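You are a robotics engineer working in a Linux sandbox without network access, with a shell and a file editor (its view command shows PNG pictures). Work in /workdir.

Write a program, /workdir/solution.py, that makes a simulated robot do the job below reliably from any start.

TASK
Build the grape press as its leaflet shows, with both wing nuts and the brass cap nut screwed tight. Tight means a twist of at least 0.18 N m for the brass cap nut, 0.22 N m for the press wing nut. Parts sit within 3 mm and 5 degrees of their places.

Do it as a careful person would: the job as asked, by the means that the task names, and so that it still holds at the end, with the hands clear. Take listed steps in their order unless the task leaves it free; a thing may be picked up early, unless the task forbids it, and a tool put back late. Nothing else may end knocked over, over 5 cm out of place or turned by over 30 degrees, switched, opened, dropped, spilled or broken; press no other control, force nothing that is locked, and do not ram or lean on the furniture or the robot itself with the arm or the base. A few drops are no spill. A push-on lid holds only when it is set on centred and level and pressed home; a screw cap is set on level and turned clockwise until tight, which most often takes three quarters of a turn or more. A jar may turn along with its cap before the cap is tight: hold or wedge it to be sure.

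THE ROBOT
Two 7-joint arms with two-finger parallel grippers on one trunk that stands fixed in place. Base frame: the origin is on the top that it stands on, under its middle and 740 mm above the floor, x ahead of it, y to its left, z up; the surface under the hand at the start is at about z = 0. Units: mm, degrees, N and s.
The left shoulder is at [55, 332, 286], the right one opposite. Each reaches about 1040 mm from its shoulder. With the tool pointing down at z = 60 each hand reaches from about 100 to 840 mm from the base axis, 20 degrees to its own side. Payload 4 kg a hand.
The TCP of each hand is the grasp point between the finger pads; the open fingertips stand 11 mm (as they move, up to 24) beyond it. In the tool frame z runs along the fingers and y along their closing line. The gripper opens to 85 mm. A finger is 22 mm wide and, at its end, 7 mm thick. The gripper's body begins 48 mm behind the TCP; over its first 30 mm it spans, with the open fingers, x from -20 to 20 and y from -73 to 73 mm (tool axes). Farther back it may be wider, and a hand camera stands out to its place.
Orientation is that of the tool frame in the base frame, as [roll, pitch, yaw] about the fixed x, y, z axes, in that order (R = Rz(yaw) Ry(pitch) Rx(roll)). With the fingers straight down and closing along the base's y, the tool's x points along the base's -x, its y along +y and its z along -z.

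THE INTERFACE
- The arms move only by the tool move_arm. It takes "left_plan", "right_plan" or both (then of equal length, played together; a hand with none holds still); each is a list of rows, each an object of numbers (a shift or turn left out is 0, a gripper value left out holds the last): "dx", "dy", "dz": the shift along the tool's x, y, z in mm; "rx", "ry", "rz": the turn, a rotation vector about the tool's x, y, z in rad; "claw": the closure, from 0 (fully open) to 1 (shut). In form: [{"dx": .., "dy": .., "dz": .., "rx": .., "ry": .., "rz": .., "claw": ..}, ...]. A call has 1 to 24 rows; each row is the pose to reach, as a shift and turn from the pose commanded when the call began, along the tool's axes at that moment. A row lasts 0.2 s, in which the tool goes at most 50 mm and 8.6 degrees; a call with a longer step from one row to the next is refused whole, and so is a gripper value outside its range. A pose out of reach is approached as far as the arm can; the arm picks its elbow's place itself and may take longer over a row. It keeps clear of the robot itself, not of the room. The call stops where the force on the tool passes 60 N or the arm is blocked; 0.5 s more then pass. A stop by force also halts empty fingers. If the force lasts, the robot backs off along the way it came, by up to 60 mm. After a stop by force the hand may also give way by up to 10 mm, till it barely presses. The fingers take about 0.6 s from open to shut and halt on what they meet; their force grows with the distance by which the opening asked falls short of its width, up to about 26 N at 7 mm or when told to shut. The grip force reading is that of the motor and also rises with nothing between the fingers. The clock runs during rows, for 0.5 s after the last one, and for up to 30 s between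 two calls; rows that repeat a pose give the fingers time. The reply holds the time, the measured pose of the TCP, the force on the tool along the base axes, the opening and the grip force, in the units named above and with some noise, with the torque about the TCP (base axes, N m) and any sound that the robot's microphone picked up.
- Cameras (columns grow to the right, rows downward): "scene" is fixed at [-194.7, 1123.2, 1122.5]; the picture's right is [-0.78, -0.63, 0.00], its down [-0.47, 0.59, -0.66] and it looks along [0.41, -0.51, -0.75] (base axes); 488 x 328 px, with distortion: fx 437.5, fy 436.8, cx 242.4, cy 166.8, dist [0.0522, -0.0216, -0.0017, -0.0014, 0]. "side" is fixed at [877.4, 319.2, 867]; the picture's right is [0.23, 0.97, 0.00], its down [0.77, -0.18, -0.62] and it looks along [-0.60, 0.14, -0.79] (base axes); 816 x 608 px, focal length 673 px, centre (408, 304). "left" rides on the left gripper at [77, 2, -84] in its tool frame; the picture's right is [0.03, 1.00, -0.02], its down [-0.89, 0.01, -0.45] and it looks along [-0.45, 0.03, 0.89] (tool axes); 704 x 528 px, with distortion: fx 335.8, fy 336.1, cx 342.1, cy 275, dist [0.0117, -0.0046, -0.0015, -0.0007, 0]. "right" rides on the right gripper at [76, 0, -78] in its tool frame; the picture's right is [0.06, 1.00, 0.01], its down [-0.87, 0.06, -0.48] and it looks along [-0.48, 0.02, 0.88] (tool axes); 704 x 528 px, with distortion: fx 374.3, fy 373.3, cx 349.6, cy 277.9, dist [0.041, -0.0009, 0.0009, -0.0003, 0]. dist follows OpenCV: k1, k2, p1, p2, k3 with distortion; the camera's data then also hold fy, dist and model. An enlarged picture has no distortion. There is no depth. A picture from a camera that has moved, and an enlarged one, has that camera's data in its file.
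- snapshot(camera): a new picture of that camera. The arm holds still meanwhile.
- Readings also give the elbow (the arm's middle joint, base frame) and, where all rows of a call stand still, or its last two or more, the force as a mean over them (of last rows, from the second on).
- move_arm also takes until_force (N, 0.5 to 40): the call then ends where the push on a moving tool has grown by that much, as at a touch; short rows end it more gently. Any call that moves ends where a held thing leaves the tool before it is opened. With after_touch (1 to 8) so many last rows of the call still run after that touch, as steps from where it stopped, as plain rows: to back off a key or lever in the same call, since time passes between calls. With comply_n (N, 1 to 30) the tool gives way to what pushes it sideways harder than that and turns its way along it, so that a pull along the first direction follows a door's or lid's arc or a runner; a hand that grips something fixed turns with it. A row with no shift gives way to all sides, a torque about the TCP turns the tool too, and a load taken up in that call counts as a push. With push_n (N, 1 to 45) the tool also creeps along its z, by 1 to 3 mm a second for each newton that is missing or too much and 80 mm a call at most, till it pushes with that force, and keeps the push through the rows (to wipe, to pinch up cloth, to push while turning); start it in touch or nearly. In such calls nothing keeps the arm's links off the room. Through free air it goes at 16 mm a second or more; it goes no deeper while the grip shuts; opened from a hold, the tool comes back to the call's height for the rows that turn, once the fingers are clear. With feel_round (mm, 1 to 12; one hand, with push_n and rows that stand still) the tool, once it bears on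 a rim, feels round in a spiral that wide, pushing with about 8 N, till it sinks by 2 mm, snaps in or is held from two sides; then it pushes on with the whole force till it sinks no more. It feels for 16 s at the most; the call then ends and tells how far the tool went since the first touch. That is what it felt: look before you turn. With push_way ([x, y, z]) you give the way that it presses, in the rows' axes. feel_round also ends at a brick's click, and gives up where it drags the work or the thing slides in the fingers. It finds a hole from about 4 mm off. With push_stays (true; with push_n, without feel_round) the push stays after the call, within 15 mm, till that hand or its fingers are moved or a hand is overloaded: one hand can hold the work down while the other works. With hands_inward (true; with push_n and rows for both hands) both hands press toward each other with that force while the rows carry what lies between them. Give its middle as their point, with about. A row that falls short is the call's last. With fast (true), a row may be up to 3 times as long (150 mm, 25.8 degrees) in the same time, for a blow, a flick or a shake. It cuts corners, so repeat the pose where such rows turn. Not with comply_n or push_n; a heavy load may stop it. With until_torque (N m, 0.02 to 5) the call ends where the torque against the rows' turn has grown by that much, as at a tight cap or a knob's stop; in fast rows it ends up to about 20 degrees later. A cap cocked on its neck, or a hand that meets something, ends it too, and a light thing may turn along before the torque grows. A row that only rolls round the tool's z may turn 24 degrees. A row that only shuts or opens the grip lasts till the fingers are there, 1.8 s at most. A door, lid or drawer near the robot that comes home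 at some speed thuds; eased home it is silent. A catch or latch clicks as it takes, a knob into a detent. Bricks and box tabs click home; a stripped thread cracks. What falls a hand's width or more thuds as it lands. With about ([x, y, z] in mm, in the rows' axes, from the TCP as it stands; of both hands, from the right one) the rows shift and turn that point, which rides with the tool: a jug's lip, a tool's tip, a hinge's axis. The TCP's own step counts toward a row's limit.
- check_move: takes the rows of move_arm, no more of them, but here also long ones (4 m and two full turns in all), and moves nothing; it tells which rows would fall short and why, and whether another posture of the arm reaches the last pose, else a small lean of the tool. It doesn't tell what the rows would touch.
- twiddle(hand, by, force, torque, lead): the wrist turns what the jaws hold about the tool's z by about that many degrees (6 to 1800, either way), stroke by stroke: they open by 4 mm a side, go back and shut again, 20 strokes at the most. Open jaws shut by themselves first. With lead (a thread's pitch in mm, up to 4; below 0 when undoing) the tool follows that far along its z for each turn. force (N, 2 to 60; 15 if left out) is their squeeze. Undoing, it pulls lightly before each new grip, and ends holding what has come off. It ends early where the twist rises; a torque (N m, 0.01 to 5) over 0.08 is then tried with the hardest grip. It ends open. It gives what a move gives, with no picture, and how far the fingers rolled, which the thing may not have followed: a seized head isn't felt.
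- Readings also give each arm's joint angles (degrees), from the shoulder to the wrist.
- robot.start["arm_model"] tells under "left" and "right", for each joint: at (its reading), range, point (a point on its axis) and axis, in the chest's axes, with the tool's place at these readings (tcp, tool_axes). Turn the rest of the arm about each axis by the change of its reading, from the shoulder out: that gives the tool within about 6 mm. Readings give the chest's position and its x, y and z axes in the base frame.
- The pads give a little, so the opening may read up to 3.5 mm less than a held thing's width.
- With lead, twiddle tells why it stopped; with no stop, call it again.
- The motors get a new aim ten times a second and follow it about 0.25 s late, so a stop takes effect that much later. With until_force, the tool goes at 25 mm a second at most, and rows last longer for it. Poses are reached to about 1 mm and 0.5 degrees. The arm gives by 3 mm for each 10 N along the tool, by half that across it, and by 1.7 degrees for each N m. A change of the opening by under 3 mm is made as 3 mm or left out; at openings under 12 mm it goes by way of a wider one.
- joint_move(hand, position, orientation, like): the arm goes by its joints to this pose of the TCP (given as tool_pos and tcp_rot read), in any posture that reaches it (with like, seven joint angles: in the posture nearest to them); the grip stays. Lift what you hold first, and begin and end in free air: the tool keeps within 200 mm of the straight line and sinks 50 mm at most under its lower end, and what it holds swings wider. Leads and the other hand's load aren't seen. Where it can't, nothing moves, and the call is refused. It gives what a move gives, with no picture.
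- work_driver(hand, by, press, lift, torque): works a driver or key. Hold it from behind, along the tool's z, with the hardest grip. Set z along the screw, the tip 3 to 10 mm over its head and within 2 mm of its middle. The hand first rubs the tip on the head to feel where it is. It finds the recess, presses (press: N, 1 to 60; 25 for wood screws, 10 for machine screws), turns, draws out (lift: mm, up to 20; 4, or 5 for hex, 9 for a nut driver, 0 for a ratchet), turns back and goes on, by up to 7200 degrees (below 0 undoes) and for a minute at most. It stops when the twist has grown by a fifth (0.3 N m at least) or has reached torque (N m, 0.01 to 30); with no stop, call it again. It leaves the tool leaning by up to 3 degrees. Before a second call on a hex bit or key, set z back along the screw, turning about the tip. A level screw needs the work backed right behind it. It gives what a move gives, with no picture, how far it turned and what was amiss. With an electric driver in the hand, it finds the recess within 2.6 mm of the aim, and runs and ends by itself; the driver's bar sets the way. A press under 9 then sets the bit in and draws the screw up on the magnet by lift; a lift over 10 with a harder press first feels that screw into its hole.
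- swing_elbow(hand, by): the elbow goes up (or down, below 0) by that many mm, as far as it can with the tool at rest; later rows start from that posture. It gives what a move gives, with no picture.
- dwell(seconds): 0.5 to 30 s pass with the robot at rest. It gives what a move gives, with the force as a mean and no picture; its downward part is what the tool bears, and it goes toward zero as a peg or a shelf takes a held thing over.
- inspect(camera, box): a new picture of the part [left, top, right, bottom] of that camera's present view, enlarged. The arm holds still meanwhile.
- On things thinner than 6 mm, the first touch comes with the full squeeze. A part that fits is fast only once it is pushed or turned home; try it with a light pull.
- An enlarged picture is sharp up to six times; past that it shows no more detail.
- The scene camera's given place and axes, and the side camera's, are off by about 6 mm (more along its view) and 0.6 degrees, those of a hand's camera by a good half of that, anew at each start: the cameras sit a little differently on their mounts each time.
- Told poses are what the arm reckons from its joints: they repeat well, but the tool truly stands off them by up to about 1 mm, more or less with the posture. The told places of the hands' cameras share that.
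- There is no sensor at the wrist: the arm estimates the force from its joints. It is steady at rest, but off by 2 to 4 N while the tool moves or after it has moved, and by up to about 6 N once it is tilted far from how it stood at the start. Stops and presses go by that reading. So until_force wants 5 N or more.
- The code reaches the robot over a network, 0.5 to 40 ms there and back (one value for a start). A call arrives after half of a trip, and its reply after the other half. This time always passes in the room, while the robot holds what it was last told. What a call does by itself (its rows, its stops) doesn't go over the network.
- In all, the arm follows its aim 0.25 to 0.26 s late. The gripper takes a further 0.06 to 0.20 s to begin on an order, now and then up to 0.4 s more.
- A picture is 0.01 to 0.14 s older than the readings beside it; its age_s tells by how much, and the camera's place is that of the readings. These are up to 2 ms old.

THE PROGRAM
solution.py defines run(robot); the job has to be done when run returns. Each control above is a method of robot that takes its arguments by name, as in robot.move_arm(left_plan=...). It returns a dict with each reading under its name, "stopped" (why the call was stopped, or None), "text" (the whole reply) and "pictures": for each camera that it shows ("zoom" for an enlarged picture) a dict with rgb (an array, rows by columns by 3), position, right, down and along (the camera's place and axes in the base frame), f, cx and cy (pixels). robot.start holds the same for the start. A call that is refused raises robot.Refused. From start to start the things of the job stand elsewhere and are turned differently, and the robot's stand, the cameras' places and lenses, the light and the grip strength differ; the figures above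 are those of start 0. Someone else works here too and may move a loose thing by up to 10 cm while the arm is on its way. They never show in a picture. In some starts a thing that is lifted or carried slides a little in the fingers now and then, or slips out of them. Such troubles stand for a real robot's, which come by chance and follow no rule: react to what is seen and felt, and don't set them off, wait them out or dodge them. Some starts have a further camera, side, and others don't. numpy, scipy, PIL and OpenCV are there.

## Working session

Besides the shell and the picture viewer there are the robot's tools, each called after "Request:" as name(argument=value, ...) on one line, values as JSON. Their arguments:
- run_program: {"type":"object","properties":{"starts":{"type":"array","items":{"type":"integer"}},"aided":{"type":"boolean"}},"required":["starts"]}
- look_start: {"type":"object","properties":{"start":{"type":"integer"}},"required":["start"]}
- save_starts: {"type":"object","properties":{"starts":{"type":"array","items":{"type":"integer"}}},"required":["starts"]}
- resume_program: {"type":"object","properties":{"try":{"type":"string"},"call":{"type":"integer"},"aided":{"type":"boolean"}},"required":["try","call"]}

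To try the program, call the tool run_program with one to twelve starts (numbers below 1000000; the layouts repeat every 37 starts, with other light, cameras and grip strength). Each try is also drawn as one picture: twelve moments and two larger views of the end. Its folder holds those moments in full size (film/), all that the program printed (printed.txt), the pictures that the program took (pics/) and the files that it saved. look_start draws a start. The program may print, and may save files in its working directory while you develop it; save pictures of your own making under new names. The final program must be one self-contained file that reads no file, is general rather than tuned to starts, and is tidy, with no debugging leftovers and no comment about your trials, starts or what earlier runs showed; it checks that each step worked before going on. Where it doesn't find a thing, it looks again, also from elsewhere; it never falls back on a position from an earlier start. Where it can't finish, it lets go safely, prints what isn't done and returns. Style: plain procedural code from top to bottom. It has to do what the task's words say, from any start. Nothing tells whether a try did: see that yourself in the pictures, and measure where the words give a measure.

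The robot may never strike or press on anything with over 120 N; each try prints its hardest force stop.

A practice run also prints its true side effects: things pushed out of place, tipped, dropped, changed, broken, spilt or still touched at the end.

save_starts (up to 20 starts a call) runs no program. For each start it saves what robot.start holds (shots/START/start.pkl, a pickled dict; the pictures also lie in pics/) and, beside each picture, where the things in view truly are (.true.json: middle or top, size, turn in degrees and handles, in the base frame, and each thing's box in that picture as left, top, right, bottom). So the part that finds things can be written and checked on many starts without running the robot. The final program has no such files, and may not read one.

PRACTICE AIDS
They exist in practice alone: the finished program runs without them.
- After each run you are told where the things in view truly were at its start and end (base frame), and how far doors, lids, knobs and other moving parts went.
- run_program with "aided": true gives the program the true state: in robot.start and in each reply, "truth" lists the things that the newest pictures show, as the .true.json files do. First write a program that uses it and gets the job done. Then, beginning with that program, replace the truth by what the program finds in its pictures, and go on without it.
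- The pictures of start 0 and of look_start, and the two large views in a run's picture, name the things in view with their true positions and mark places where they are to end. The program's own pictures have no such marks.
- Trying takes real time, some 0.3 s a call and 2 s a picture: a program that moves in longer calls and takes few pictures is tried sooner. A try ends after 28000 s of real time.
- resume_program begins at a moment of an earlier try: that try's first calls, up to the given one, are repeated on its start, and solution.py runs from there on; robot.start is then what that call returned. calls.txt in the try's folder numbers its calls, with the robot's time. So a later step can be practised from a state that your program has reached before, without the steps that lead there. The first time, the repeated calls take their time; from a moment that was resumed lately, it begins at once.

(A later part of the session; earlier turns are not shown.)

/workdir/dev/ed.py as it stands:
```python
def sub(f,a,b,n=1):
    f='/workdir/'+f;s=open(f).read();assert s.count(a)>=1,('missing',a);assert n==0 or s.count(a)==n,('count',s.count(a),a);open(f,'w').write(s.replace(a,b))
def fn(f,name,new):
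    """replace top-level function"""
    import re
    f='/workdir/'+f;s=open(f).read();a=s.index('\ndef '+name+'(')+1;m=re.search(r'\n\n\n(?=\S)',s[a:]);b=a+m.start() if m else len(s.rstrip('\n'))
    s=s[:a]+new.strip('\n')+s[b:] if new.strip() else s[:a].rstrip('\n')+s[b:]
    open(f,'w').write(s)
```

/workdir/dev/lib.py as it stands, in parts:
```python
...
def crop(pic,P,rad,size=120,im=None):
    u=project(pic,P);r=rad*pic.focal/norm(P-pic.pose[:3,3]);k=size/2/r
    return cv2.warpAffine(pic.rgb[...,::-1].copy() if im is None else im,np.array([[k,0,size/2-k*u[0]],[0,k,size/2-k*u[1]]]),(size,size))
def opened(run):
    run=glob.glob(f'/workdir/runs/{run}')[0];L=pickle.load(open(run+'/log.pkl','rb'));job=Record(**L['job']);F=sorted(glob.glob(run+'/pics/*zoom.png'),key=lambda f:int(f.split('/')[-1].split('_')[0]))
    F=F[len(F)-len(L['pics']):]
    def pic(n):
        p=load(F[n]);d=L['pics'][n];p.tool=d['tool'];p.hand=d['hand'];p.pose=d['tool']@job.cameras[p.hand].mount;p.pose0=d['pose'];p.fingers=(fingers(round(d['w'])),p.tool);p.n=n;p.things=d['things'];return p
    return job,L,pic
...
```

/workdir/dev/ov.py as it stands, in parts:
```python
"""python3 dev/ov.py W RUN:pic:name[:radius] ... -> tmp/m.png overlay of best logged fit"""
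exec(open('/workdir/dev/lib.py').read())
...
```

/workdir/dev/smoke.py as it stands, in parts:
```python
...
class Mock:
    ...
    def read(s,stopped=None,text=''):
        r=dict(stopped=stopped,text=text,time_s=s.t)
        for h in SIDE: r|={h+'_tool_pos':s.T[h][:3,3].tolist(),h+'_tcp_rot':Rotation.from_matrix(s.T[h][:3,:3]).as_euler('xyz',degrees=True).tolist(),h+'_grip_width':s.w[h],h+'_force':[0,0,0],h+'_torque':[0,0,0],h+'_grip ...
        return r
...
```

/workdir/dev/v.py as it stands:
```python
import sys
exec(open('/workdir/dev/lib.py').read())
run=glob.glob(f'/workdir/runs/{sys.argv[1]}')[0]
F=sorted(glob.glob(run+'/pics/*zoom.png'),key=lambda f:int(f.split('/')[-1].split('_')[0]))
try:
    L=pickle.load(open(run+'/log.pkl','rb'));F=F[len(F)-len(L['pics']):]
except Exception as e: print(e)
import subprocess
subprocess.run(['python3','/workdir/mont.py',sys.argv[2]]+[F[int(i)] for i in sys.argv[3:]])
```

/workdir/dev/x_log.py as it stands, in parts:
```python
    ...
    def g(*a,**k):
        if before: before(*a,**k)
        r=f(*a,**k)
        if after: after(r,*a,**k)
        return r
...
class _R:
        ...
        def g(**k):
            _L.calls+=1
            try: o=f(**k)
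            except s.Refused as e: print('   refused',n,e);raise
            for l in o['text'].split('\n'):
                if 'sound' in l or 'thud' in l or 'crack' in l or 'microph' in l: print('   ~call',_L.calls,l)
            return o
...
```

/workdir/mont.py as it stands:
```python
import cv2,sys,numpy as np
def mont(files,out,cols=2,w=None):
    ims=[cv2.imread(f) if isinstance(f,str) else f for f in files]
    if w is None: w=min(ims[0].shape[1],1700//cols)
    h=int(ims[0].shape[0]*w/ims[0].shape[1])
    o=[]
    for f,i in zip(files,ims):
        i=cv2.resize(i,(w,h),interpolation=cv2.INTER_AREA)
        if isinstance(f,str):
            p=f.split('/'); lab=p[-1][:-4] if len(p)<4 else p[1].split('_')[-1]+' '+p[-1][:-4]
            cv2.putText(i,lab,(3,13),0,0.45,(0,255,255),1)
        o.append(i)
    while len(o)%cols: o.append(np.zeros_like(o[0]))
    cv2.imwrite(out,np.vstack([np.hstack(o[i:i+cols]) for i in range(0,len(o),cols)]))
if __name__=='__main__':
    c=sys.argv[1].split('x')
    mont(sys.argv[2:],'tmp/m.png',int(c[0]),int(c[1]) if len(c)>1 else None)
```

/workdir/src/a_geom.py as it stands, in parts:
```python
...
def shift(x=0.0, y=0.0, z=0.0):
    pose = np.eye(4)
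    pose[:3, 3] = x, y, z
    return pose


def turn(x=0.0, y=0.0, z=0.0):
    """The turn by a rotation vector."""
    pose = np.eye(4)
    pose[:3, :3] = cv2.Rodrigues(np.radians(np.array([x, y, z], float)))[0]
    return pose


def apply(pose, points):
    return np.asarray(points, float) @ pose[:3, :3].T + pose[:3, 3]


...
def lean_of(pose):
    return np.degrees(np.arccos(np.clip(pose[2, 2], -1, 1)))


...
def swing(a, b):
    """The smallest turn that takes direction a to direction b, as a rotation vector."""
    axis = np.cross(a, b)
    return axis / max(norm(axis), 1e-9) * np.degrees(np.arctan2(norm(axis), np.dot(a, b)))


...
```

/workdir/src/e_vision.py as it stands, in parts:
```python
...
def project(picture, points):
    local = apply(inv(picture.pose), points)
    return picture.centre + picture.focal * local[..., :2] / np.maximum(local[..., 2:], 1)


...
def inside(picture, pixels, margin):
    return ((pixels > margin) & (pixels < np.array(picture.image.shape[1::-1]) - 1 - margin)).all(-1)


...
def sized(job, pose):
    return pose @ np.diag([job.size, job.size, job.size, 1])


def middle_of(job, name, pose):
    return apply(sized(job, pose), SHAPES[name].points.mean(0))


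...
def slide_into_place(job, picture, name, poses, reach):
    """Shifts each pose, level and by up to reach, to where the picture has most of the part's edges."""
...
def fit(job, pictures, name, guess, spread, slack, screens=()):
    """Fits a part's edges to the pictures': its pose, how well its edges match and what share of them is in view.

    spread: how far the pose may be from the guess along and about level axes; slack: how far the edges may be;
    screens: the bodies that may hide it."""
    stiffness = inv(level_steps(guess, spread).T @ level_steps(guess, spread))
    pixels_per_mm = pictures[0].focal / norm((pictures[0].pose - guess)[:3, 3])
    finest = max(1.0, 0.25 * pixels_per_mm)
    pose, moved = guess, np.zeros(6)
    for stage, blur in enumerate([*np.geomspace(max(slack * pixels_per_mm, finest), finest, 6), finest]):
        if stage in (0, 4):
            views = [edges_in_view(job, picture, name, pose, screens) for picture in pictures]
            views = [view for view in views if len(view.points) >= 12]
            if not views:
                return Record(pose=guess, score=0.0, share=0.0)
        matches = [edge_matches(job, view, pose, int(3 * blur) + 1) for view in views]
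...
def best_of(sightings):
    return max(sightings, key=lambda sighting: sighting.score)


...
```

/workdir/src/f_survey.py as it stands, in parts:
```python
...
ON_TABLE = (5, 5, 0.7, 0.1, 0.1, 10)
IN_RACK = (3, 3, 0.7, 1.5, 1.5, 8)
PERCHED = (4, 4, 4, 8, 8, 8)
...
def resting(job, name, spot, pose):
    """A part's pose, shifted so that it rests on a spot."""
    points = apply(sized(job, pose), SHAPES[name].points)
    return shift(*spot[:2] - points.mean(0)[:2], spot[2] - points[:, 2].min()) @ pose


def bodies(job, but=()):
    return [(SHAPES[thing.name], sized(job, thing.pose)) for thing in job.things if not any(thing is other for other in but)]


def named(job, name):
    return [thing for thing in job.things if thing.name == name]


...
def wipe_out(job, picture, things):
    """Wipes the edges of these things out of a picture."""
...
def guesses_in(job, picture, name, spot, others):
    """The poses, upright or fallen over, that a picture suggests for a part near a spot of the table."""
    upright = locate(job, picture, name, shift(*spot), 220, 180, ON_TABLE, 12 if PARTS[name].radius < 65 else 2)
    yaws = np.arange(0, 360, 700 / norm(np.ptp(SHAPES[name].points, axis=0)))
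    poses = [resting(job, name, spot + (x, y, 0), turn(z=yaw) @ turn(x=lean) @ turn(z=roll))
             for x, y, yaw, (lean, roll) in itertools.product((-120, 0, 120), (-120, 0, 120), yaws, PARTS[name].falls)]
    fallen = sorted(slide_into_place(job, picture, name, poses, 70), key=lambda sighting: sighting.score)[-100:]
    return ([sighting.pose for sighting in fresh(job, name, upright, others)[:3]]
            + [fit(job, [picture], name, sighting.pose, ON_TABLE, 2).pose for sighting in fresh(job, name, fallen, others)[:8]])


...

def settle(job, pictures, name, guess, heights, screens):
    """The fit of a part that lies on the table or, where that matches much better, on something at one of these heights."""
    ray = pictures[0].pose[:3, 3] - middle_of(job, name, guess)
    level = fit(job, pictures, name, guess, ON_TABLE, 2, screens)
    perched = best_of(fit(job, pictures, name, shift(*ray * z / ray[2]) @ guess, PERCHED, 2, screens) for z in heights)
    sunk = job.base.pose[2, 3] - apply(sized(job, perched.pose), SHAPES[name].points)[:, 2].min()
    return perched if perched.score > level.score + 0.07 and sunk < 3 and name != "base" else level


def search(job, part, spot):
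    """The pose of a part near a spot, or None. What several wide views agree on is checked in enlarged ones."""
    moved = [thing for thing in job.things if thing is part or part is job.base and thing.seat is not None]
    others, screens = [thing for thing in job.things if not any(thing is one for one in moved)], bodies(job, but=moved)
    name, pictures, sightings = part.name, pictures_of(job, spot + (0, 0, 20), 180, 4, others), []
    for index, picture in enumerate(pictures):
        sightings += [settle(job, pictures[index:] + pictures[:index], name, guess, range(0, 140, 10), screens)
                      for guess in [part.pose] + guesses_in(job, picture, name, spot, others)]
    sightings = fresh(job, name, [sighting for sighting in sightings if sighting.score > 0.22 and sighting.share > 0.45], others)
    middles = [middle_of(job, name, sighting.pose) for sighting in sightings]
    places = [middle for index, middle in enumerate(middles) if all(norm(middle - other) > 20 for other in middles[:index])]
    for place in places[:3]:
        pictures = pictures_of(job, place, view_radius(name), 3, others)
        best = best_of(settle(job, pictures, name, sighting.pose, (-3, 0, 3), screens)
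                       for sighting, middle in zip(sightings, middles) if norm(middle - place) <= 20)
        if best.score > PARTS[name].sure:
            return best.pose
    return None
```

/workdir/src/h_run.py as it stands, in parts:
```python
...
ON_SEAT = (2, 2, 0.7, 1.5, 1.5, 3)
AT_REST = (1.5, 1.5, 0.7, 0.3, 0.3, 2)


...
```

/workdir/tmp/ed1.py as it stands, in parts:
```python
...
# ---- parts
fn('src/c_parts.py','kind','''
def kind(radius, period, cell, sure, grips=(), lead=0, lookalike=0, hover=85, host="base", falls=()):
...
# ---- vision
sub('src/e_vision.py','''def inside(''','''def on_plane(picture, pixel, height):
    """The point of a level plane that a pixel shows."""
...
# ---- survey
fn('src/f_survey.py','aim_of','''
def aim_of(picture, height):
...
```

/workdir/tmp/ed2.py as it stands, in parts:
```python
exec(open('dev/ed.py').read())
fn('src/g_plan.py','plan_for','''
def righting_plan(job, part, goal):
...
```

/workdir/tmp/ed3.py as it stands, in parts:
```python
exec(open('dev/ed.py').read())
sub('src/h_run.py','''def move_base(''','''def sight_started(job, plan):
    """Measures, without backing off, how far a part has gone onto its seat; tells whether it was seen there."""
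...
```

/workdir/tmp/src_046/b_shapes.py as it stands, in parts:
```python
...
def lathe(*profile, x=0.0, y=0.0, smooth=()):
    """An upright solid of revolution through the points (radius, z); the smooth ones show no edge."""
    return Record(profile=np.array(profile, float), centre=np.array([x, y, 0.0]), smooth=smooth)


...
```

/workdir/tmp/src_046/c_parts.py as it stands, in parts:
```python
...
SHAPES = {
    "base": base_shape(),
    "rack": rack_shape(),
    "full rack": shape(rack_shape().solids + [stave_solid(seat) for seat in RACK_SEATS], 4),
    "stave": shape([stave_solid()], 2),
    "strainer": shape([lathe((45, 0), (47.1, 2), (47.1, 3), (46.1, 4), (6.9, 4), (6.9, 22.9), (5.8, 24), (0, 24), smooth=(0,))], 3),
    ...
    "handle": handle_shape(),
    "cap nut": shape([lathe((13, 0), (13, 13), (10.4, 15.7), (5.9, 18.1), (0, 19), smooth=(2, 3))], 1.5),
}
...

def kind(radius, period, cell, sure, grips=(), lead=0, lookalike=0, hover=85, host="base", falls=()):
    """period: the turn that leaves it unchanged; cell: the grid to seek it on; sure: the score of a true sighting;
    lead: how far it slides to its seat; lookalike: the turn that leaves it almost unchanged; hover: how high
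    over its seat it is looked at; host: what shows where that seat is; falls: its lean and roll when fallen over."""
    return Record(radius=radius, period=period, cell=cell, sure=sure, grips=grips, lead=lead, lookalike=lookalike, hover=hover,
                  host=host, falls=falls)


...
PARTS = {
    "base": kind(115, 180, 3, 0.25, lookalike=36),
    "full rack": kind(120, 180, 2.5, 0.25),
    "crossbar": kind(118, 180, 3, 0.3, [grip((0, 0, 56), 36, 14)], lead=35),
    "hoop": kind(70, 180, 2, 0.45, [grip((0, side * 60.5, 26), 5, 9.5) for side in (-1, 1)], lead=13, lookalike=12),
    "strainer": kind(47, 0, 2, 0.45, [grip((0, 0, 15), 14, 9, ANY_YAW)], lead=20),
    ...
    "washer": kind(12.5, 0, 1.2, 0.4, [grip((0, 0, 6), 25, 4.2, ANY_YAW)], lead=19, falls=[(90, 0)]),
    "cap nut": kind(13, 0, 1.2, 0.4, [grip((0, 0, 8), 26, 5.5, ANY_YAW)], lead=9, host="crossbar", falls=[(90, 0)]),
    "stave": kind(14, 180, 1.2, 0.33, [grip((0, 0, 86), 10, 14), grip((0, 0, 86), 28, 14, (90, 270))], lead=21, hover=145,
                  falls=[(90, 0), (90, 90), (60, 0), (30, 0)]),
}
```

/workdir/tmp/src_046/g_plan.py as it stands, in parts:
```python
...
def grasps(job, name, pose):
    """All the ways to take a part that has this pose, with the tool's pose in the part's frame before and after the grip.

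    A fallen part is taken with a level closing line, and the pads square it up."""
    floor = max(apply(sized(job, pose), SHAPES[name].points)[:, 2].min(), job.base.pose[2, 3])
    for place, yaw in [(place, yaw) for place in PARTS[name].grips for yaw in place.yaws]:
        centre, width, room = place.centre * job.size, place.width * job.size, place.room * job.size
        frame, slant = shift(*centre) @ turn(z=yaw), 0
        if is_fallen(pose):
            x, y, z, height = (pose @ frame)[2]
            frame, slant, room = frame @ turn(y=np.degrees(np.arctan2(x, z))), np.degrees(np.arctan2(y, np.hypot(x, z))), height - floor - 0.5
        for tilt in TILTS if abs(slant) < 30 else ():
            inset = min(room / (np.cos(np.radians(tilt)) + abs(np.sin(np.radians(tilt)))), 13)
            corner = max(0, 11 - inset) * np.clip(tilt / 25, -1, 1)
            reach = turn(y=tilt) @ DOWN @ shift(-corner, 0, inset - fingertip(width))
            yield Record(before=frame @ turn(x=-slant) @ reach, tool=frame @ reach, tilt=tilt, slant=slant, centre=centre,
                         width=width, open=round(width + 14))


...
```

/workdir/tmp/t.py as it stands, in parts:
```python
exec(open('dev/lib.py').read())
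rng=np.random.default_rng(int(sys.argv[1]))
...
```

```bash
cd /workdir
cat > tmp/a.py <<'E'
exec(open('dev/lib.py').read())
ims=[]
for r,n,P,rad in [('35',289,(313,-71,6),30),('35',290,(313,-71,6),30),('35',291,(313,-71,6),30),('31',58,(312,118,7),80),('31',59,(312,118,7),80),('35',75,(477,179,56),90),('35',76,(477,179,56),90),('31',191,(468,-93,4),60),('31',192,(468,-93,4),60),('31',276,(85,-262,0),60)]:
    job,L,pic=opened('047_start'+r);p=pic(n);im=crop(p,np.array(P,float),rad,260);cv2.putText(im,f'{r}:{n}',(3,14),0,.5,(0,255,255),1);ims.append(im)
cv2.imwrite('tmp/m.png',np.vstack([np.hstack(ims[:5]),np.hstack(ims[5:])]))
E
python3 tmp/a.py
```

```text
(no output)
```

View /workdir/tmp/m.png

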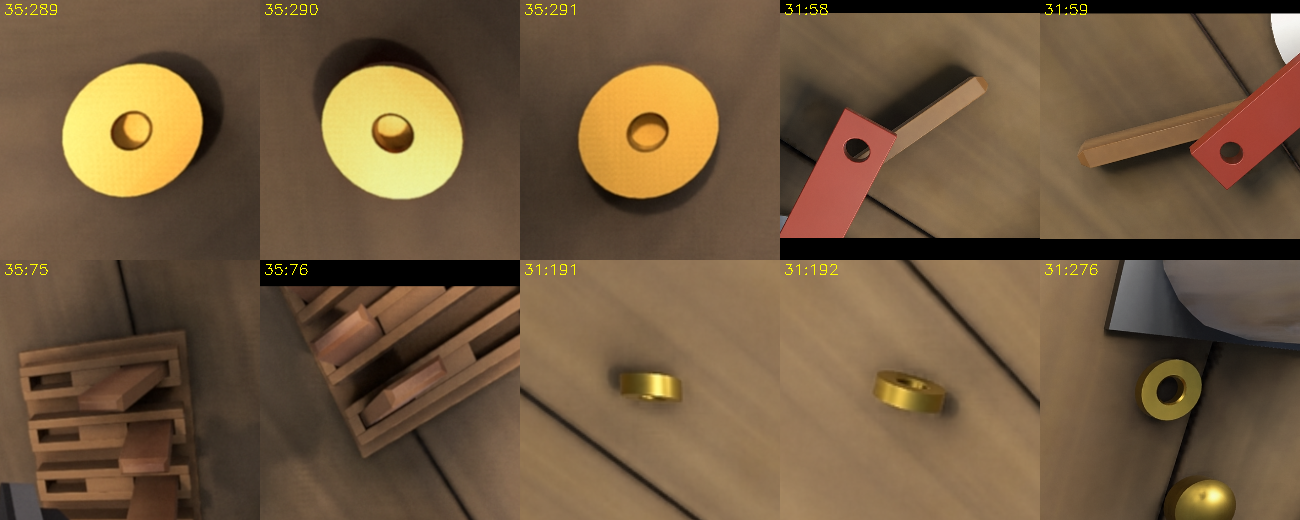

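```bash
cd /workdir && cat > dev/t15.py <<'E'
"""offline search test: python3 dev/t15.py zoom|wide RUNS"""
import re
exec(open('/workdir/dev/lib.py').read())
FIX={('047_start31',44):(312,118,7),('047_start33',33):(95,-148,-3),('047_start35',75):(477,179,56),('047_start35',170):(167,-86,0)}
def cases(pattern):
    for d in sorted(glob.glob('/workdir/runs/'+pattern)):
        r=d.split('/')[-1];job,L,pic=opened(r);group=[]
        for l in open(d+'/printed.txt'):
            if l.startswith('#'): name=l.split(' ',3)[3].strip()
            if 'NOTE search' in l:
                spot=np.array(re.search(r'search \[(.*?)\]',l)[1].split(),float)
                group.append((spot,[(int(n),np.array(p.split(),float)) for n,p in re.findall(r' p(\d+) \S+/\S+ \[(.*?)\]',l)]))
            if group and ('found again' in l or 'GAVE UP' in l or 'Not done' in l):
                group=[g for g in group if g[1]]
                true=FIX.get((r,group[0][1][0][0]),group[-1][1][-1][1] if 'found' in l else (0,0,999))
                for spot,sets in group:
                    job.things=[Record(name=n,pose=T,seat=None) for n,T in L['pics'][sets[0][0]]['things']];job.base=job.things[0]
                    part=min(named(job,name),key=lambda t:norm(middle_of(job,name,t.pose)[:2]-group[0][0]))
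                    yield r,job,pic,L,part,np.r_[spot,job.base.pose[2,3]],sets,np.array(true,float)
                group=[]
def pics(job,pic,part,n,k):
    P=[pic(i) for i in range(n,n+k)]
    for p in P: wipe_out(job,p,[t for t in job.things if t is not part])
    return P
if __name__=='__main__':
  for r,job,pic,L,part,spot,sets,true in cases(sys.argv[2]):
    name=part.name;screens=bodies(job,but=[part])
    if sys.argv[1]=='zoom':
        for n,place in sets[1:]:
            P=pics(job,pic,part,n,3);G=[f[2] for f in L['fits'] if f[0]==n and tuple(f[7])==ON_TABLE]
            b=best_of(settle(job,P,name,g,(-3,0,3),screens) for g in G)
            print(r[-2:],name,n,'TRUE ' if norm(place-true)<15 else 'false','%.2f/%.1f'%(b.score,b.share),middle_of(job,name,b.pose).round(),'L%.1f'%lean_of(b.pose),'low %.1f'%(apply(sized(job,b.pose),SHAPES[name].points)[:,2].min()-job.base.pose[2,3]))
    elif len(sys.argv)<4 or str(sets[0][0]) in sys.argv[3:]:
        if norm((true-spot)[:2])>200 and len(sys.argv)<4: continue
        places=[];t=time.time()
        def pictures_of(job,point,radius,count,known):
            if count==4: return pics(job,pic,part,sets[0][0],4)
            f=sys._getframe(1).f_locals
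            for pl in f['places'][:5]: places.append((pl,[s for s,m in zip(f['sightings'],f['middles']) if m is pl][0]))
            raise Stuck
        try: search(job,part,spot,[part.pose])
        except Stuck: pass
        print(r[-2:],name,sets[0][0],'d%.0f'%norm((true-spot)[:2]),'%.0fs'%(time.time()-t),*['%s%.2f/%.1f L%.0f'%('**' if norm(pl-true)<15 else '',s.score,s.share,lean_of(s.pose)) for pl,s in places],sep=' | ',flush=True)
E
cat > tmp/e.py <<'E'
exec(open('dev/ed.py').read())
fn('src/f_survey.py','settle','''
def settle(job, pictures, name, guess, heights, screens):
    """The fit of a part that lies on the table or, where that matches much better, on something at one of these heights.

    The pictures disagree by a millimetre or two, so each of them gives its score with a shift of its own."""
    ray = pictures[0].pose[:3, 3] - middle_of(job, name, guess)
    level = fit(job, pictures, name, lying(job, name, guess), ON_TABLE, 2, screens)
    perched = best_of(fit(job, pictures, name, shift(*ray * z / ray[2]) @ guess, PERCHED, 2, screens) for z in heights)
    for sighting in (level, perched):
        singles = [fit(job, [picture], name, sighting.pose, (1, 1, 0.3, 0.1, 0.1, 0.3), 1, screens) for picture in pictures]
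        sighting.score = sum(single.score * single.share for single in singles) / max(sum(single.share for single in singles), 1.5)
    sunk = job.base.pose[2, 3] - lowest_of(job, name, perched.pose)
    return perched if perched.score > level.score + 0.07 and sunk < 4 and name != "base" else level
''')
sub('src/f_survey.py','def bodies(','''def lowest_of(job, name, pose):
    return apply(sized(job, pose), SHAPES[name].points)[:, 2].min()


def lying(job, name, pose):
    """The nearest pose in which a part can rest on the bare table."""
    ups = [(turn(x=lean) @ turn(z=roll + yaw))[2, :3] for lean, roll in [(0, 0), *PARTS[name].falls]
           for yaw in range(0, 360, PARTS[name].period or 2)]
    up = max(ups, key=lambda up: up @ pose[2, :3])
    return resting(job, name, np.r_[middle_of(job, name, pose)[:2], job.base.pose[2, 3]], pose @ turn(*swing(up, pose[2, :3])))


def bodies(''')
sub('src/f_survey.py','def search(job, part, spot):','def search(job, part, spot, guesses):')
sub('src/f_survey.py','for guess in [part.pose] + guesses_in','for guess in guesses + guesses_in')
sub('src/f_survey.py','yaws, PARTS[name].falls)]','yaws, [*PARTS[name].falls, *PARTS[name].props])]')
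sub('src/c_parts.py','host="base", falls=()):','host="base", falls=(), props=()):')
sub('src/c_parts.py','host=host, falls=falls)','host=host, falls=falls, props=props)')
sub('src/c_parts.py','''falls: its lean and roll when fallen over."""''','''falls, props: its lean and roll when it has
    fallen over, and when it is propped up on something."""''')
sub('src/c_parts.py','falls=[(90, 0), (90, 90), (60, 0), (30, 0)]','falls=[(90, 0), (90, 90)], props=[(60, 0), (30, 0)]')
sub('src/c_parts.py','lead=9, host="crossbar", falls=[(90, 0)]','lead=9, host="crossbar", falls=[(90, 0), (180, 0)]')
sub('src/c_parts.py','lathe((13, 0), (13, 13), (10.4, 15.7), (5.9, 18.1), (0, 19), smooth=(2, 3))','lathe((0, 0.1), (3.9, 0), (13, 0), (13, 13), (10.4, 15.7), (5.9, 18.1), (1, 19), (0, 19), smooth=(4, 5))')
sub('src/g_plan.py','max(apply(sized(job, pose), SHAPES[name].points)[:, 2].min(), job.base.pose[2, 3])','max(lowest_of(job, name, pose), job.base.pose[2, 3])')
E
python3 tmp/e.py; python3 dev/t15.py zoom '047_*' > tmp/z.txt; grep false tmp/z.txt | sort -k5 -r | awk '{print}' | sort -t' ' -k5,5r | head -12; grep TRUE tmp/z.txt | sed 's/TRUE //' | awk '{printf "%s; ", $0} NR%2==0{print ""}' | tr -s ' '
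```

```text
31 washer 209 false 0.41/1.0 [ 400. -422.    6.] L90.1 low -0.2
31 washer 212 false 0.34/1.0 [ 374. -437.    6.] L90.1 low 0.3
35 stave 116 false 0.33/1.0 [603. -24.  41.] L26.7 low 0.7
31 stave 51 false 0.33/0.8 [253.  92.  -1.] L90.0 low 0.2
31 stave 61 false 0.33/0.7 [253.  92.  -1.] L90.0 low 0.4
31 stave 48 false 0.31/0.7 [253.  93.  -1.] L90.0 low 0.3
31 washer 219 false 0.30/1.0 [278. 140.   6.] L90.0 low 0.4
31 washer 199 false 0.29/1.0 [343. 110.   6.] L90.0 low -0.2
34 stave 237 false 0.25/0.7 [512. 197.  58.] L92.1 low 47.1
31 washer 206 false 0.22/1.0 [ 462. -436.    6.] L90.0 low 0.3
31 stave 79 false 0.21/1.0 [638.  62.   7.] L90.0 low -0.0
34 stave 105 false 0.20/1.0 [ 54. 431.   3.] L90.0 low -0.9
31 stave 58 0.69/0.6 [313. 118. 8.] L90.0 low 0.2; 31 stave 72 0.25/0.8 [317. 126. -1.] L90.0 low 0.2; 
31 stave 132 0.57/1.0 [563. 67. -1.] L90.0 low -0.7; 31 stave 135 0.69/1.0 [563. 67. 0.] L90.0 low 0.8; 
31 stave 147 0.60/1.0 [399. 122. 1.] L90.6 low -0.5; 31 stave 156 0.62/1.0 [390. 72. -1.] L90.0 low 0.1; 
31 washer 232 0.80/1.0 [468. -93. 2.] L90.2 low -3.6; 31 washer 241 0.79/1.0 [197. 175. -2.] L0.0 low -0.6; 
31 washer 257 0.76/1.0 [ 469. -244. -3.] L0.0 low -1.2; 31 washer 276 0.77/1.0 [ 85. -262. -3.] L0.0 low -1.2; 
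32 stave 95 0.44/1.0 [399. 221. 74.] L0.3 low 34.6; 32 stave 116 0.74/1.0 [449. 110. 0.] L88.5 low 0.7; 
32 stave 125 0.52/1.0 [487. -27. -0.] L90.0 low 1.7; 32 stave 137 0.67/1.0 [ 139. -146. -2.] L90.0 low -0.2; 
32 stave 149 0.59/1.0 [516. 16. -2.] L90.0 low 0.2; 32 washer 188 0.75/1.0 [ 289. -178. -3.] L0.0 low -0.7; 
32 wing nut 203 0.49/1.0 [270. 151. -1.] L126.0 low -3.4; 32 wing nut 212 0.66/1.0 [ 364. -108. 4.] L0.0 low 1.5; 
33 strainer 37 0.60/1.0 [ 96. -148. -3.] L0.0 low 2.6; 33 strainer 44 0.57/1.0 [ 96. -148. -2.] L0.1 low 2.7; 
33 strainer 55 0.65/1.0 [ 95. -148. -4.] L0.0 low 1.3; 33 strainer 62 0.71/1.0 [ 95. -149. -4.] L0.1 low 1.1; 
34 stave 83 0.53/1.0 [315. 306. 30.] L117.9 low 3.7; 34 stave 112 0.62/1.0 [315. 305. 28.] L117.7 low 1.3; 
34 stave 133 0.60/1.0 [376. 168. 14.] L90.0 low 0.8; 34 stave 142 0.50/1.0 [489. 50. 6.] L90.0 low 2.0; 
34 stave 154 0.65/1.0 [522. 0. 6.] L89.9 low 0.2; 34 stave 166 0.59/1.0 [507. 3. 5.] L90.0 low 1.0; 
34 stave 201 0.54/1.0 [489. 109. 6.] L90.0 low 1.7; 34 stave 213 0.52/1.0 [488. 110. 5.] L90.0 low 1.3; 
34 stave 225 0.53/1.0 [420. 183. 3.] L90.0 low -0.9; 34 stave 234 0.58/1.0 [421. 186. 4.] L90.0 low 0.1; 
34 stave 244 0.57/1.0 [421. 185. 4.] L90.0 low -0.2; 34 stave 256 0.56/1.0 [491. 108. 5.] L90.0 low 0.9; 
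34 stave 268 0.59/1.0 [483. 108. 5.] L90.0 low 0.6; 34 washer 297 0.78/1.0 [134. 4. 4.] L0.0 low 0.5; 
34 wing nut 339 0.58/1.0 [ 320. -111. 12.] L0.0 low 3.3; 35 stave 136 0.33/1.0 [491. 116. 1.] L90.0 low 0.4; 
35 stave 145 0.58/1.0 [167. -85. -0.] L90.0 low -1.3; 35 stave 157 0.61/1.0 [523. 122. 16.] L112.3 low -3.2; 
35 stave 165 0.45/1.0 [527. 88. -1.] L90.0 low -1.4; 35 stave 174 0.59/1.0 [169. -87. 2.] L90.0 low 1.0; 
35 stave 181 0.59/1.0 [168. -88. 1.] L89.9 low 0.4; 35 stave 191 0.58/1.0 [168. -88. 0.] L90.0 low -0.6; 
35 cap nut 289 0.73/1.0 [313. -71. 6.] L2.2 low 3.0; 35 cap nut 305 0.71/0.8 [327. 28. 127.] L26.9 low 119.1; 
36 stave 44 0.57/1.0 [319. 222. -4.] L90.0 low 0.5; 36 stave 53 0.54/1.0 [514. 185. -5.] L90.0 low -0.0; 
36 stave 85 0.53/1.0 [380. 261. 29.] L123.9 low 1.1; 36 stave 94 0.68/1.0 [492. 179. -3.] L90.7 low 0.4; 
36 stave 103 0.64/1.0 [495. 177. -3.] L90.0 low 1.2; 36 stave 115 0.58/1.0 [ 142. -159. -6.] L88.8 low -2.4; 
36 stave 127 0.71/1.0 [335. -58. -3.] L89.9 low 1.9; 36 stave 136 0.70/1.0 [337. -57. -2.] L90.0 low 2.4; 
36 washer 208 0.69/1.0 [230. -73. -5.] L0.0 low -0.5; 36 wing nut 244 0.62/1.0 [ 313. -199. -1.] L0.0 low -1.5; 
36 handle 278 0.51/1.0 [428. 17. -2.] L0.1 low -0.4; 
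```

```bash
cd /workdir && cat > tmp/e.py <<'E'
exec(open('dev/ed.py').read())
sub('src/e_vision.py','finest = max(1.0, 0.25 * pixels_per_mm)','finest = max(1.0, 0.25 * min(len(pictures), 2) * pixels_per_mm)')
sub('src/f_survey.py','(1, 1, 0.3, 0.1, 0.1, 0.3), 1, screens)','AT_REST, 1, screens)')
sub('src/h_run.py','AT_REST = (1.5, 1.5, 0.7, 0.3, 0.3, 2)\n','')
sub('src/f_survey.py','IN_RACK =','AT_REST = (1.5, 1.5, 0.7, 0.3, 0.3, 2)\nIN_RACK =')
sub('dev/t15.py',"            b=best_of(","            if name=='cap nut': G+=[lying(job,name,G[0]@turn(x=179))]\n            b=best_of(")
E
python3 tmp/e.py; python3 dev/t15.py zoom '047_*' > tmp/z.txt; grep false tmp/z.txt | sort -t' ' -k5,5r | head -6; grep TRUE tmp/z.txt | sed 's/TRUE //;s/\[.*\]//;s/low //;s/\/1.0//' | awk '{printf "%s; ", $0} NR%4==0{print ""}' | tr -s ' '; (python3 dev/t15.py wide '047_start3[1-3]' > tmp/w1.txt &  python3 dev/t15.py wide '047_start3[56]' > tmp/w2.txt; wait) ; cat tmp/w1.txt tmp/w2.txt
```

```text
31 washer 209 false 0.43/1.0 [ 401. -422.    6.] L90.0 low -0.2
31 washer 212 false 0.34/1.0 [ 374. -437.    6.] L90.0 low -0.1
31 stave 51 false 0.34/0.8 [253.  92.  -1.] L90.0 low 0.4
35 stave 116 false 0.33/1.0 [604. -24.  40.] L26.8 low -0.5
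31 stave 61 false 0.32/0.7 [253.  92.  -1.] L90.0 low 0.2
31 washer 199 false 0.30/1.0 [343. 109.   6.] L90.0 low 0.0
31 stave 58 0.70/0.6 L90.0 0.5; 31 stave 72 0.30/0.8 L90.0 0.4; 31 stave 132 0.61 L90.0 -1.3; 31 stave 135 0.70 L90.0 0.6; 
31 stave 147 0.54 L90.0 0.9; 31 stave 156 0.65 L90.0 0.3; 31 washer 232 0.80 L90.3 -3.7; 31 washer 241 0.80 L0.0 -0.1; 
31 washer 257 0.78 L0.0 0.3; 31 washer 276 0.78 L0.0 -0.6; 32 stave 95 0.49 L0.1 32.8; 32 stave 116 0.70 L90.0 0.3; 
32 stave 125 0.55 L90.0 1.5; 32 stave 137 0.70 L90.0 0.4; 32 stave 149 0.60 L90.0 0.1; 32 washer 188 0.75 L0.0 0.1; 
32 wing nut 203 0.45 L124.0 -1.1; 32 wing nut 212 0.69 L0.0 1.2; 33 strainer 37 0.65 L0.0 2.5; 33 strainer 44 0.63 L0.0 3.0; 
33 strainer 55 0.67 L0.0 1.5; 33 strainer 62 0.71 L0.1 1.6; 34 stave 83 0.53 L62.6 2.9; 34 stave 112 0.62 L117.5 1.0; 
34 stave 133 0.61 L90.0 1.4; 34 stave 142 0.55 L90.0 2.0; 34 stave 154 0.62 L90.0 1.3; 34 stave 166 0.61 L90.0 1.8; 
34 stave 201 0.56 L90.0 1.2; 34 stave 213 0.53 L90.0 1.3; 34 stave 225 0.58 L90.0 -0.6; 34 stave 234 0.59 L90.0 -0.4; 
34 stave 244 0.59 L90.0 -0.2; 34 stave 256 0.59 L90.0 0.7; 34 stave 268 0.61 L90.0 1.9; 34 washer 297 0.78 L0.0 0.3; 
34 wing nut 339 0.64 L0.0 2.1; 35 stave 136 0.35 L90.0 0.3; 35 stave 145 0.64 L90.0 -1.3; 35 stave 157 0.72 L112.0 -2.7; 
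35 stave 165 0.61 L90.0 -0.4; 35 stave 174 0.59 L90.0 0.7; 35 stave 181 0.60 L90.0 -0.0; 35 stave 191 0.60 L90.0 -0.5; 
35 cap nut 289 0.82 L180.0 -0.9; 35 cap nut 305 0.71/0.8 L26.8 117.6; 36 stave 44 0.66 L90.0 0.4; 36 stave 53 0.69 L90.0 0.4; 
36 stave 85 0.55 L56.1 0.8; 36 stave 94 0.65 L90.0 0.6; 36 stave 103 0.65 L90.0 0.8; 36 stave 115 0.61 L89.9 -0.6; 
36 stave 127 0.71 L90.0 1.8; 36 stave 136 0.71 L90.0 2.0; 36 washer 208 0.71 L0.0 -0.0; 36 wing nut 244 0.62 L0.0 -1.0; 
36 handle 278 0.51 L0.1 -0.6; 
Still running in the background as job /tmp/bash_jobs.1000/3b5485cba1a3 (pid 10266).
```

```bash
cd /workdir && cat tmp/w1.txt tmp/w2.txt | cut -c1-110
```

```text
31 | stave | 44 | d69 | 48s | 0.37/0.7 L90
31 | stave | 54 | d142 | 52s | **0.54/0.6 L90 | 0.34/0.8 L90 | 0.24/0.8 L92
31 | stave | 68 | d138 | 43s | **0.28/0.8 L84
31 | stave | 86 | d186 | 46s | **0.23/0.5 L90
31 | stave | 128 | d81 | 45s | **0.68/1.0 L90 | 0.39/0.7 L68
31 | stave | 143 | d50 | 50s | **0.72/1.0 L90 | 0.33/0.7 L90
31 | stave | 152 | d1 | 52s | **0.66/1.0 L90 | 0.33/0.7 L90
31 | washer | 191 | d71 | 30s | 0.23/1.0 L90
31 | washer | 202 | d190 | 24s | 0.44/0.6 L73 | 0.32/0.9 L90 | 0.30/1.0 L94 | 0.26/0.8 L90 | 0.23/0.7 L90
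31 | washer | 215 | d197 | 27s | 0.31/1.0 L101 | 0.28/1.0 L90 | 0.27/1.0 L88 | 0.23/1.0 L92 | 0.23/1.0 L90
31 | washer | 228 | d109 | 24s | **0.53/1.0 L90
31 | washer | 237 | d7 | 30s | **0.72/1.0 L0 | 0.34/1.0 L90 | 0.25/1.0 L6
31 | washer | 253 | d80 | 26s | **0.69/1.0 L0 | 0.26/1.0 L71 | 0.22/0.5 L103
31 | washer | 272 | d146 | 28s | **0.62/1.0 L0 | 0.28/1.0 L107 | 0.28/0.9 L90
32 | stave | 91 | d15 | 53s | **0.37/1.0 L0
32 | stave | 112 | d89 | 56s | **0.67/1.0 L91
32 | stave | 121 | d1 | 56s | **0.76/1.0 L90
32 | stave | 133 | d52 | 58s | **0.49/1.0 L90
32 | stave | 145 | d53 | 54s | **0.63/1.0 L90 | 0.37/0.8 L113 | 0.24/1.0 L90
32 | washer | 184 | d11 | 27s | **0.69/1.0 L0
32 | wing nut | 199 | d43 | 56s | **0.42/1.0 L124
32 | wing nut | 208 | d5 | 54s | **0.55/1.0 L0
33 | strainer | 33 | d53 | 13s | **0.52/1.0 L0
33 | strainer | 51 | d134 | 15s | **0.67/1.0 L0
33 | strainer | 58 | d164 | 11s | **0.66/0.9 L0
35 | stave | 75 | d83 | 53s | 0.36/0.5 L32 | 0.34/0.5 L90 | 0.25/0.5 L91
35 | stave | 85 | d144 | 46s | 0.30/1.0 L90 | 0.29/1.0 L90 | 0.28/1.0 L90 | 0.26/0.6 L64 | 0.26/1.0 L33
35 | stave | 92 | d126 | 41s | 0.33/0.6 L90
35 | stave | 126 | d172 | 50s
35 | stave | 132 | d62 | 53s | **0.56/1.0 L89 | 0.30/0.7 L86 | 0.28/0.7 L90
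35 | stave | 141 | d1 | 55s | **0.65/1.0 L90
35 | stave | 153 | d46 | 53s | **0.55/0.9 L111 | 0.30/0.9 L90 | 0.29/0.6 L56
35 | stave | 161 | d34 | 47s | **0.68/1.0 L91 | 0.27/0.9 L90 | 0.26/0.8 L90
35 | stave | 170 | d1 | 49s | **0.64/1.0 L90 | 0.26/0.6 L98
35 | stave | 177 | d181 | 49s | **0.49/0.7 L90 | 0.29/0.5 L90
35 | stave | 187 | d179 | 48s | **0.66/0.8 L90
35 | cap nut | 285 | d86 | 40s | **0.63/1.0 L0 | 0.35/0.6 L90
35 | cap nut | 301 | d41 | 32s | **0.56/0.9 L27
36 | stave | 40 | d57 | 51s | **0.62/1.0 L90
36 | stave | 49 | d0 | 56s | **0.68/1.0 L90
36 | stave | 81 | d34 | 57s | **0.42/1.0 L56
36 | stave | 90 | d22 | 49s | **0.72/1.0 L90
36 | stave | 99 | d3 | 52s | **0.73/1.0 L90
36 | stave | 111 | d54 | 52s | **0.68/1.0 L91 | 0.37/0.6 L88 | 0.34/0.6 L28
36 | stave | 123 | d56 | 46s | **0.73/1.0 L91
36 | stave | 132 | d4 | 37s | **0.67/1.0 L90
36 | washer | 204 | d62 | 23s | **0.69/1.0 L0
36 | wing nut | 240 | d170 | 34s | **0.45/0.8 L0
36 | handle | 274 | d67 | 14s | **0.48/1.0 L0
```

```bash
cd /workdir && cat > tmp/a.py <<'E'
__name__='x'
exec(open('dev/t15.py').read())
for pat,n0 in (('047_start31',191),('047_start31',44),('047_start35',75)):
  for r,job,pic,L,part,spot,sets,true in cases(pat):
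    if sets[0][0]!=n0: continue
    name=part.name;others=[t for t in job.things if t is not part];screens=bodies(job,but=[part]);P=pics(job,pic,part,n0,4)
    print(n0,'nearest known',sorted((round(norm(middle_of(job,t.name,t.pose)-true)),t.name) for t in others)[:2], 'leaflet',apply(inv(job.leaflet),true))
    if n0==75: G=[shift(*true)@turn(z=164)@turn(y=a)@shift(z=-50*job.size) for a in (-20,-10,0,10,20)]
    else: G=[resting(job,name,np.r_[true[:2],spot[2]],turn(z=y)@turn(x=90)@turn(z=90)) for y in range(0,180,6)]
    b=best_of(settle(job,P,name,g,(0,),screens) for g in G);print(' oracle',b.score,b.share,ps(b.pose))
    for p in P:
        g=guesses_in(job,p,name,spot,others);s=next(slide_into_place(job,p,name,[b.pose],5));s2=next(slide_into_place(job,p,name,[b.pose],70))
        print('  ',inside(p,project(p,true),10),'%.2f %.2f'%(s.score,s2.score),[round(norm(middle_of(job,name,x)-true)) for x in g])
E
python3 tmp/a.py
```

```text
191 nearest known [(89, 'handle'), (93, 'washer')] leaflet [-107.52   30.9     8.38]
 oracle 0.5253974281563272 1.0 (465.6 -94.7 5.0 y-148.8 l90.0)
   True 1.55 1.82 [6, 77, 200, 109, 112, 138, 196, 218, 44, 193, 140]
   True 2.10 2.10 [163, 8, 236, 225, 111, 225, 110, 45, 187, 164, 46]
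   True 1.73 1.73 [12, 243, 202, 144, 139, 48, 42, 232, 144, 210, 232]
   True 1.89 2.08 [185, 10, 238, 97, 95, 132, 119, 95, 150, 95, 65]
44 nearest known [(121, 'crossbar'), (181, 'stave')] leaflet [-284.72  224.44   12.38]
 oracle 0.47616589073294047 0.7744475611040876 (268.1 133.7 8.1 y-130.4 l90.0)
   True 3.25 3.25 [179, 205, 258, 17, 14, 62, 63, 63, 12, 17, 63]
   True 2.92 2.92 [184, 257, 130, 143, 143, 63, 244, 244, 62, 114, 138]
   True 2.67 2.85 [40, 190, 103, 114, 110, 192, 112, 190, 185, 58, 185]
   True 2.93 2.93 [123, 124, 115, 140, 140, 60, 62, 62, 67, 68, 110]
75 nearest known [(36, 'stave'), (77, 'stave')] leaflet [-137.76  283.19   60.25]
 oracle 0.11519401514802788 0.8997890295358649 (463.5 183.5 4.1 y147.5 l18.3)
   True 1.03 1.03 [183, 39, 42, 88, 91, 91, 263, 200, 81, 91, 202]
   True 1.23 1.23 [18, 23, 136, 258, 230, 89, 92, 272, 86, 276, 79]
   True 1.39 1.39 [170, 25, 51, 90, 86, 95, 92, 97, 242, 97, 191]
   True 1.27 1.30 [150, 244, 220, 228, 90, 227, 264, 102, 264, 261, 93]
```

```bash
cd /workdir && grep -e 'TAKE stave' -e staves runs/047_start35/printed.txt | cut -c1-330 | sed 's/cost.*//' | head -20; python3 dev/v.py 047_start35 2x660 75 76 92 93
```

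```text
[t171 w171 p31] staves (575.1 318.1 6.1 y-15.3 l0.6) (531.1 177.6 6.3 y-13.6 l0.1) (552.9 236.5 6.3 y-15.3 l0.9) (564.9 278.1 6.6 y-14.7 l0.9) (542.7 197.6 6.5 y-13.4 l0.7) (468.5 174.7 6.5 y-15.3 l0.5) (498.5 318.6 6.2 y-13.5 l0.3) (479.7 215.6 6.5 y-14.9 l0.3) (501.7 294.4 5.9 y-15.2 l0.4) (490.9 255.6 6.3 y-14.9 l0.5)
[t210 w203 p37] TAKE stave (531.1 177.6 6.3 y-13.6 l0.1) left 
[t240 w228 p43] TAKE stave (498.5 318.6 6.2 y-13.5 l0.3) left 
[t275 w259 p49] TAKE stave (575.1 318.1 6.1 y-15.3 l0.6) left 
[t309 w291 p55] TAKE stave (552.9 236.5 6.3 y-15.3 l0.9) left 
[t343 w320 p61] TAKE stave (564.9 278.1 6.6 y-14.7 l0.9) left 
[t376 w353 p67] TAKE stave (542.7 197.6 6.5 y-13.4 l0.7) left 
[t408 w382 p73] TAKE stave (468.5 174.7 6.5 y-15.3 l0.5) left 
[t982 w960 p130] TAKE stave (479.7 215.6 6.5 y-14.9 l0.3) right 
[t1087 w1088 p139] TAKE stave (539.4 125.9 1.8 y101.9 l91.1) right 
[t1212 w1204 p148] TAKE stave (120.4 -70.1 -0.6 y-108.3 l90.0) left 
[t1337 w1352 p160] TAKE stave (550.2 158.4 34.7 y145.5 l68.5) left 
[t1444 w1474 p168] TAKE stave (558.8 125.5 -1.5 y140.0 l88.3) left 
[t1745 w1739 p194] TAKE stave (501.7 294.4 5.9 y-15.2 l0.4) left 
[t1782 w1771 p200] TAKE stave (490.9 255.6 6.3 y-14.9 l0.5) left 
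```

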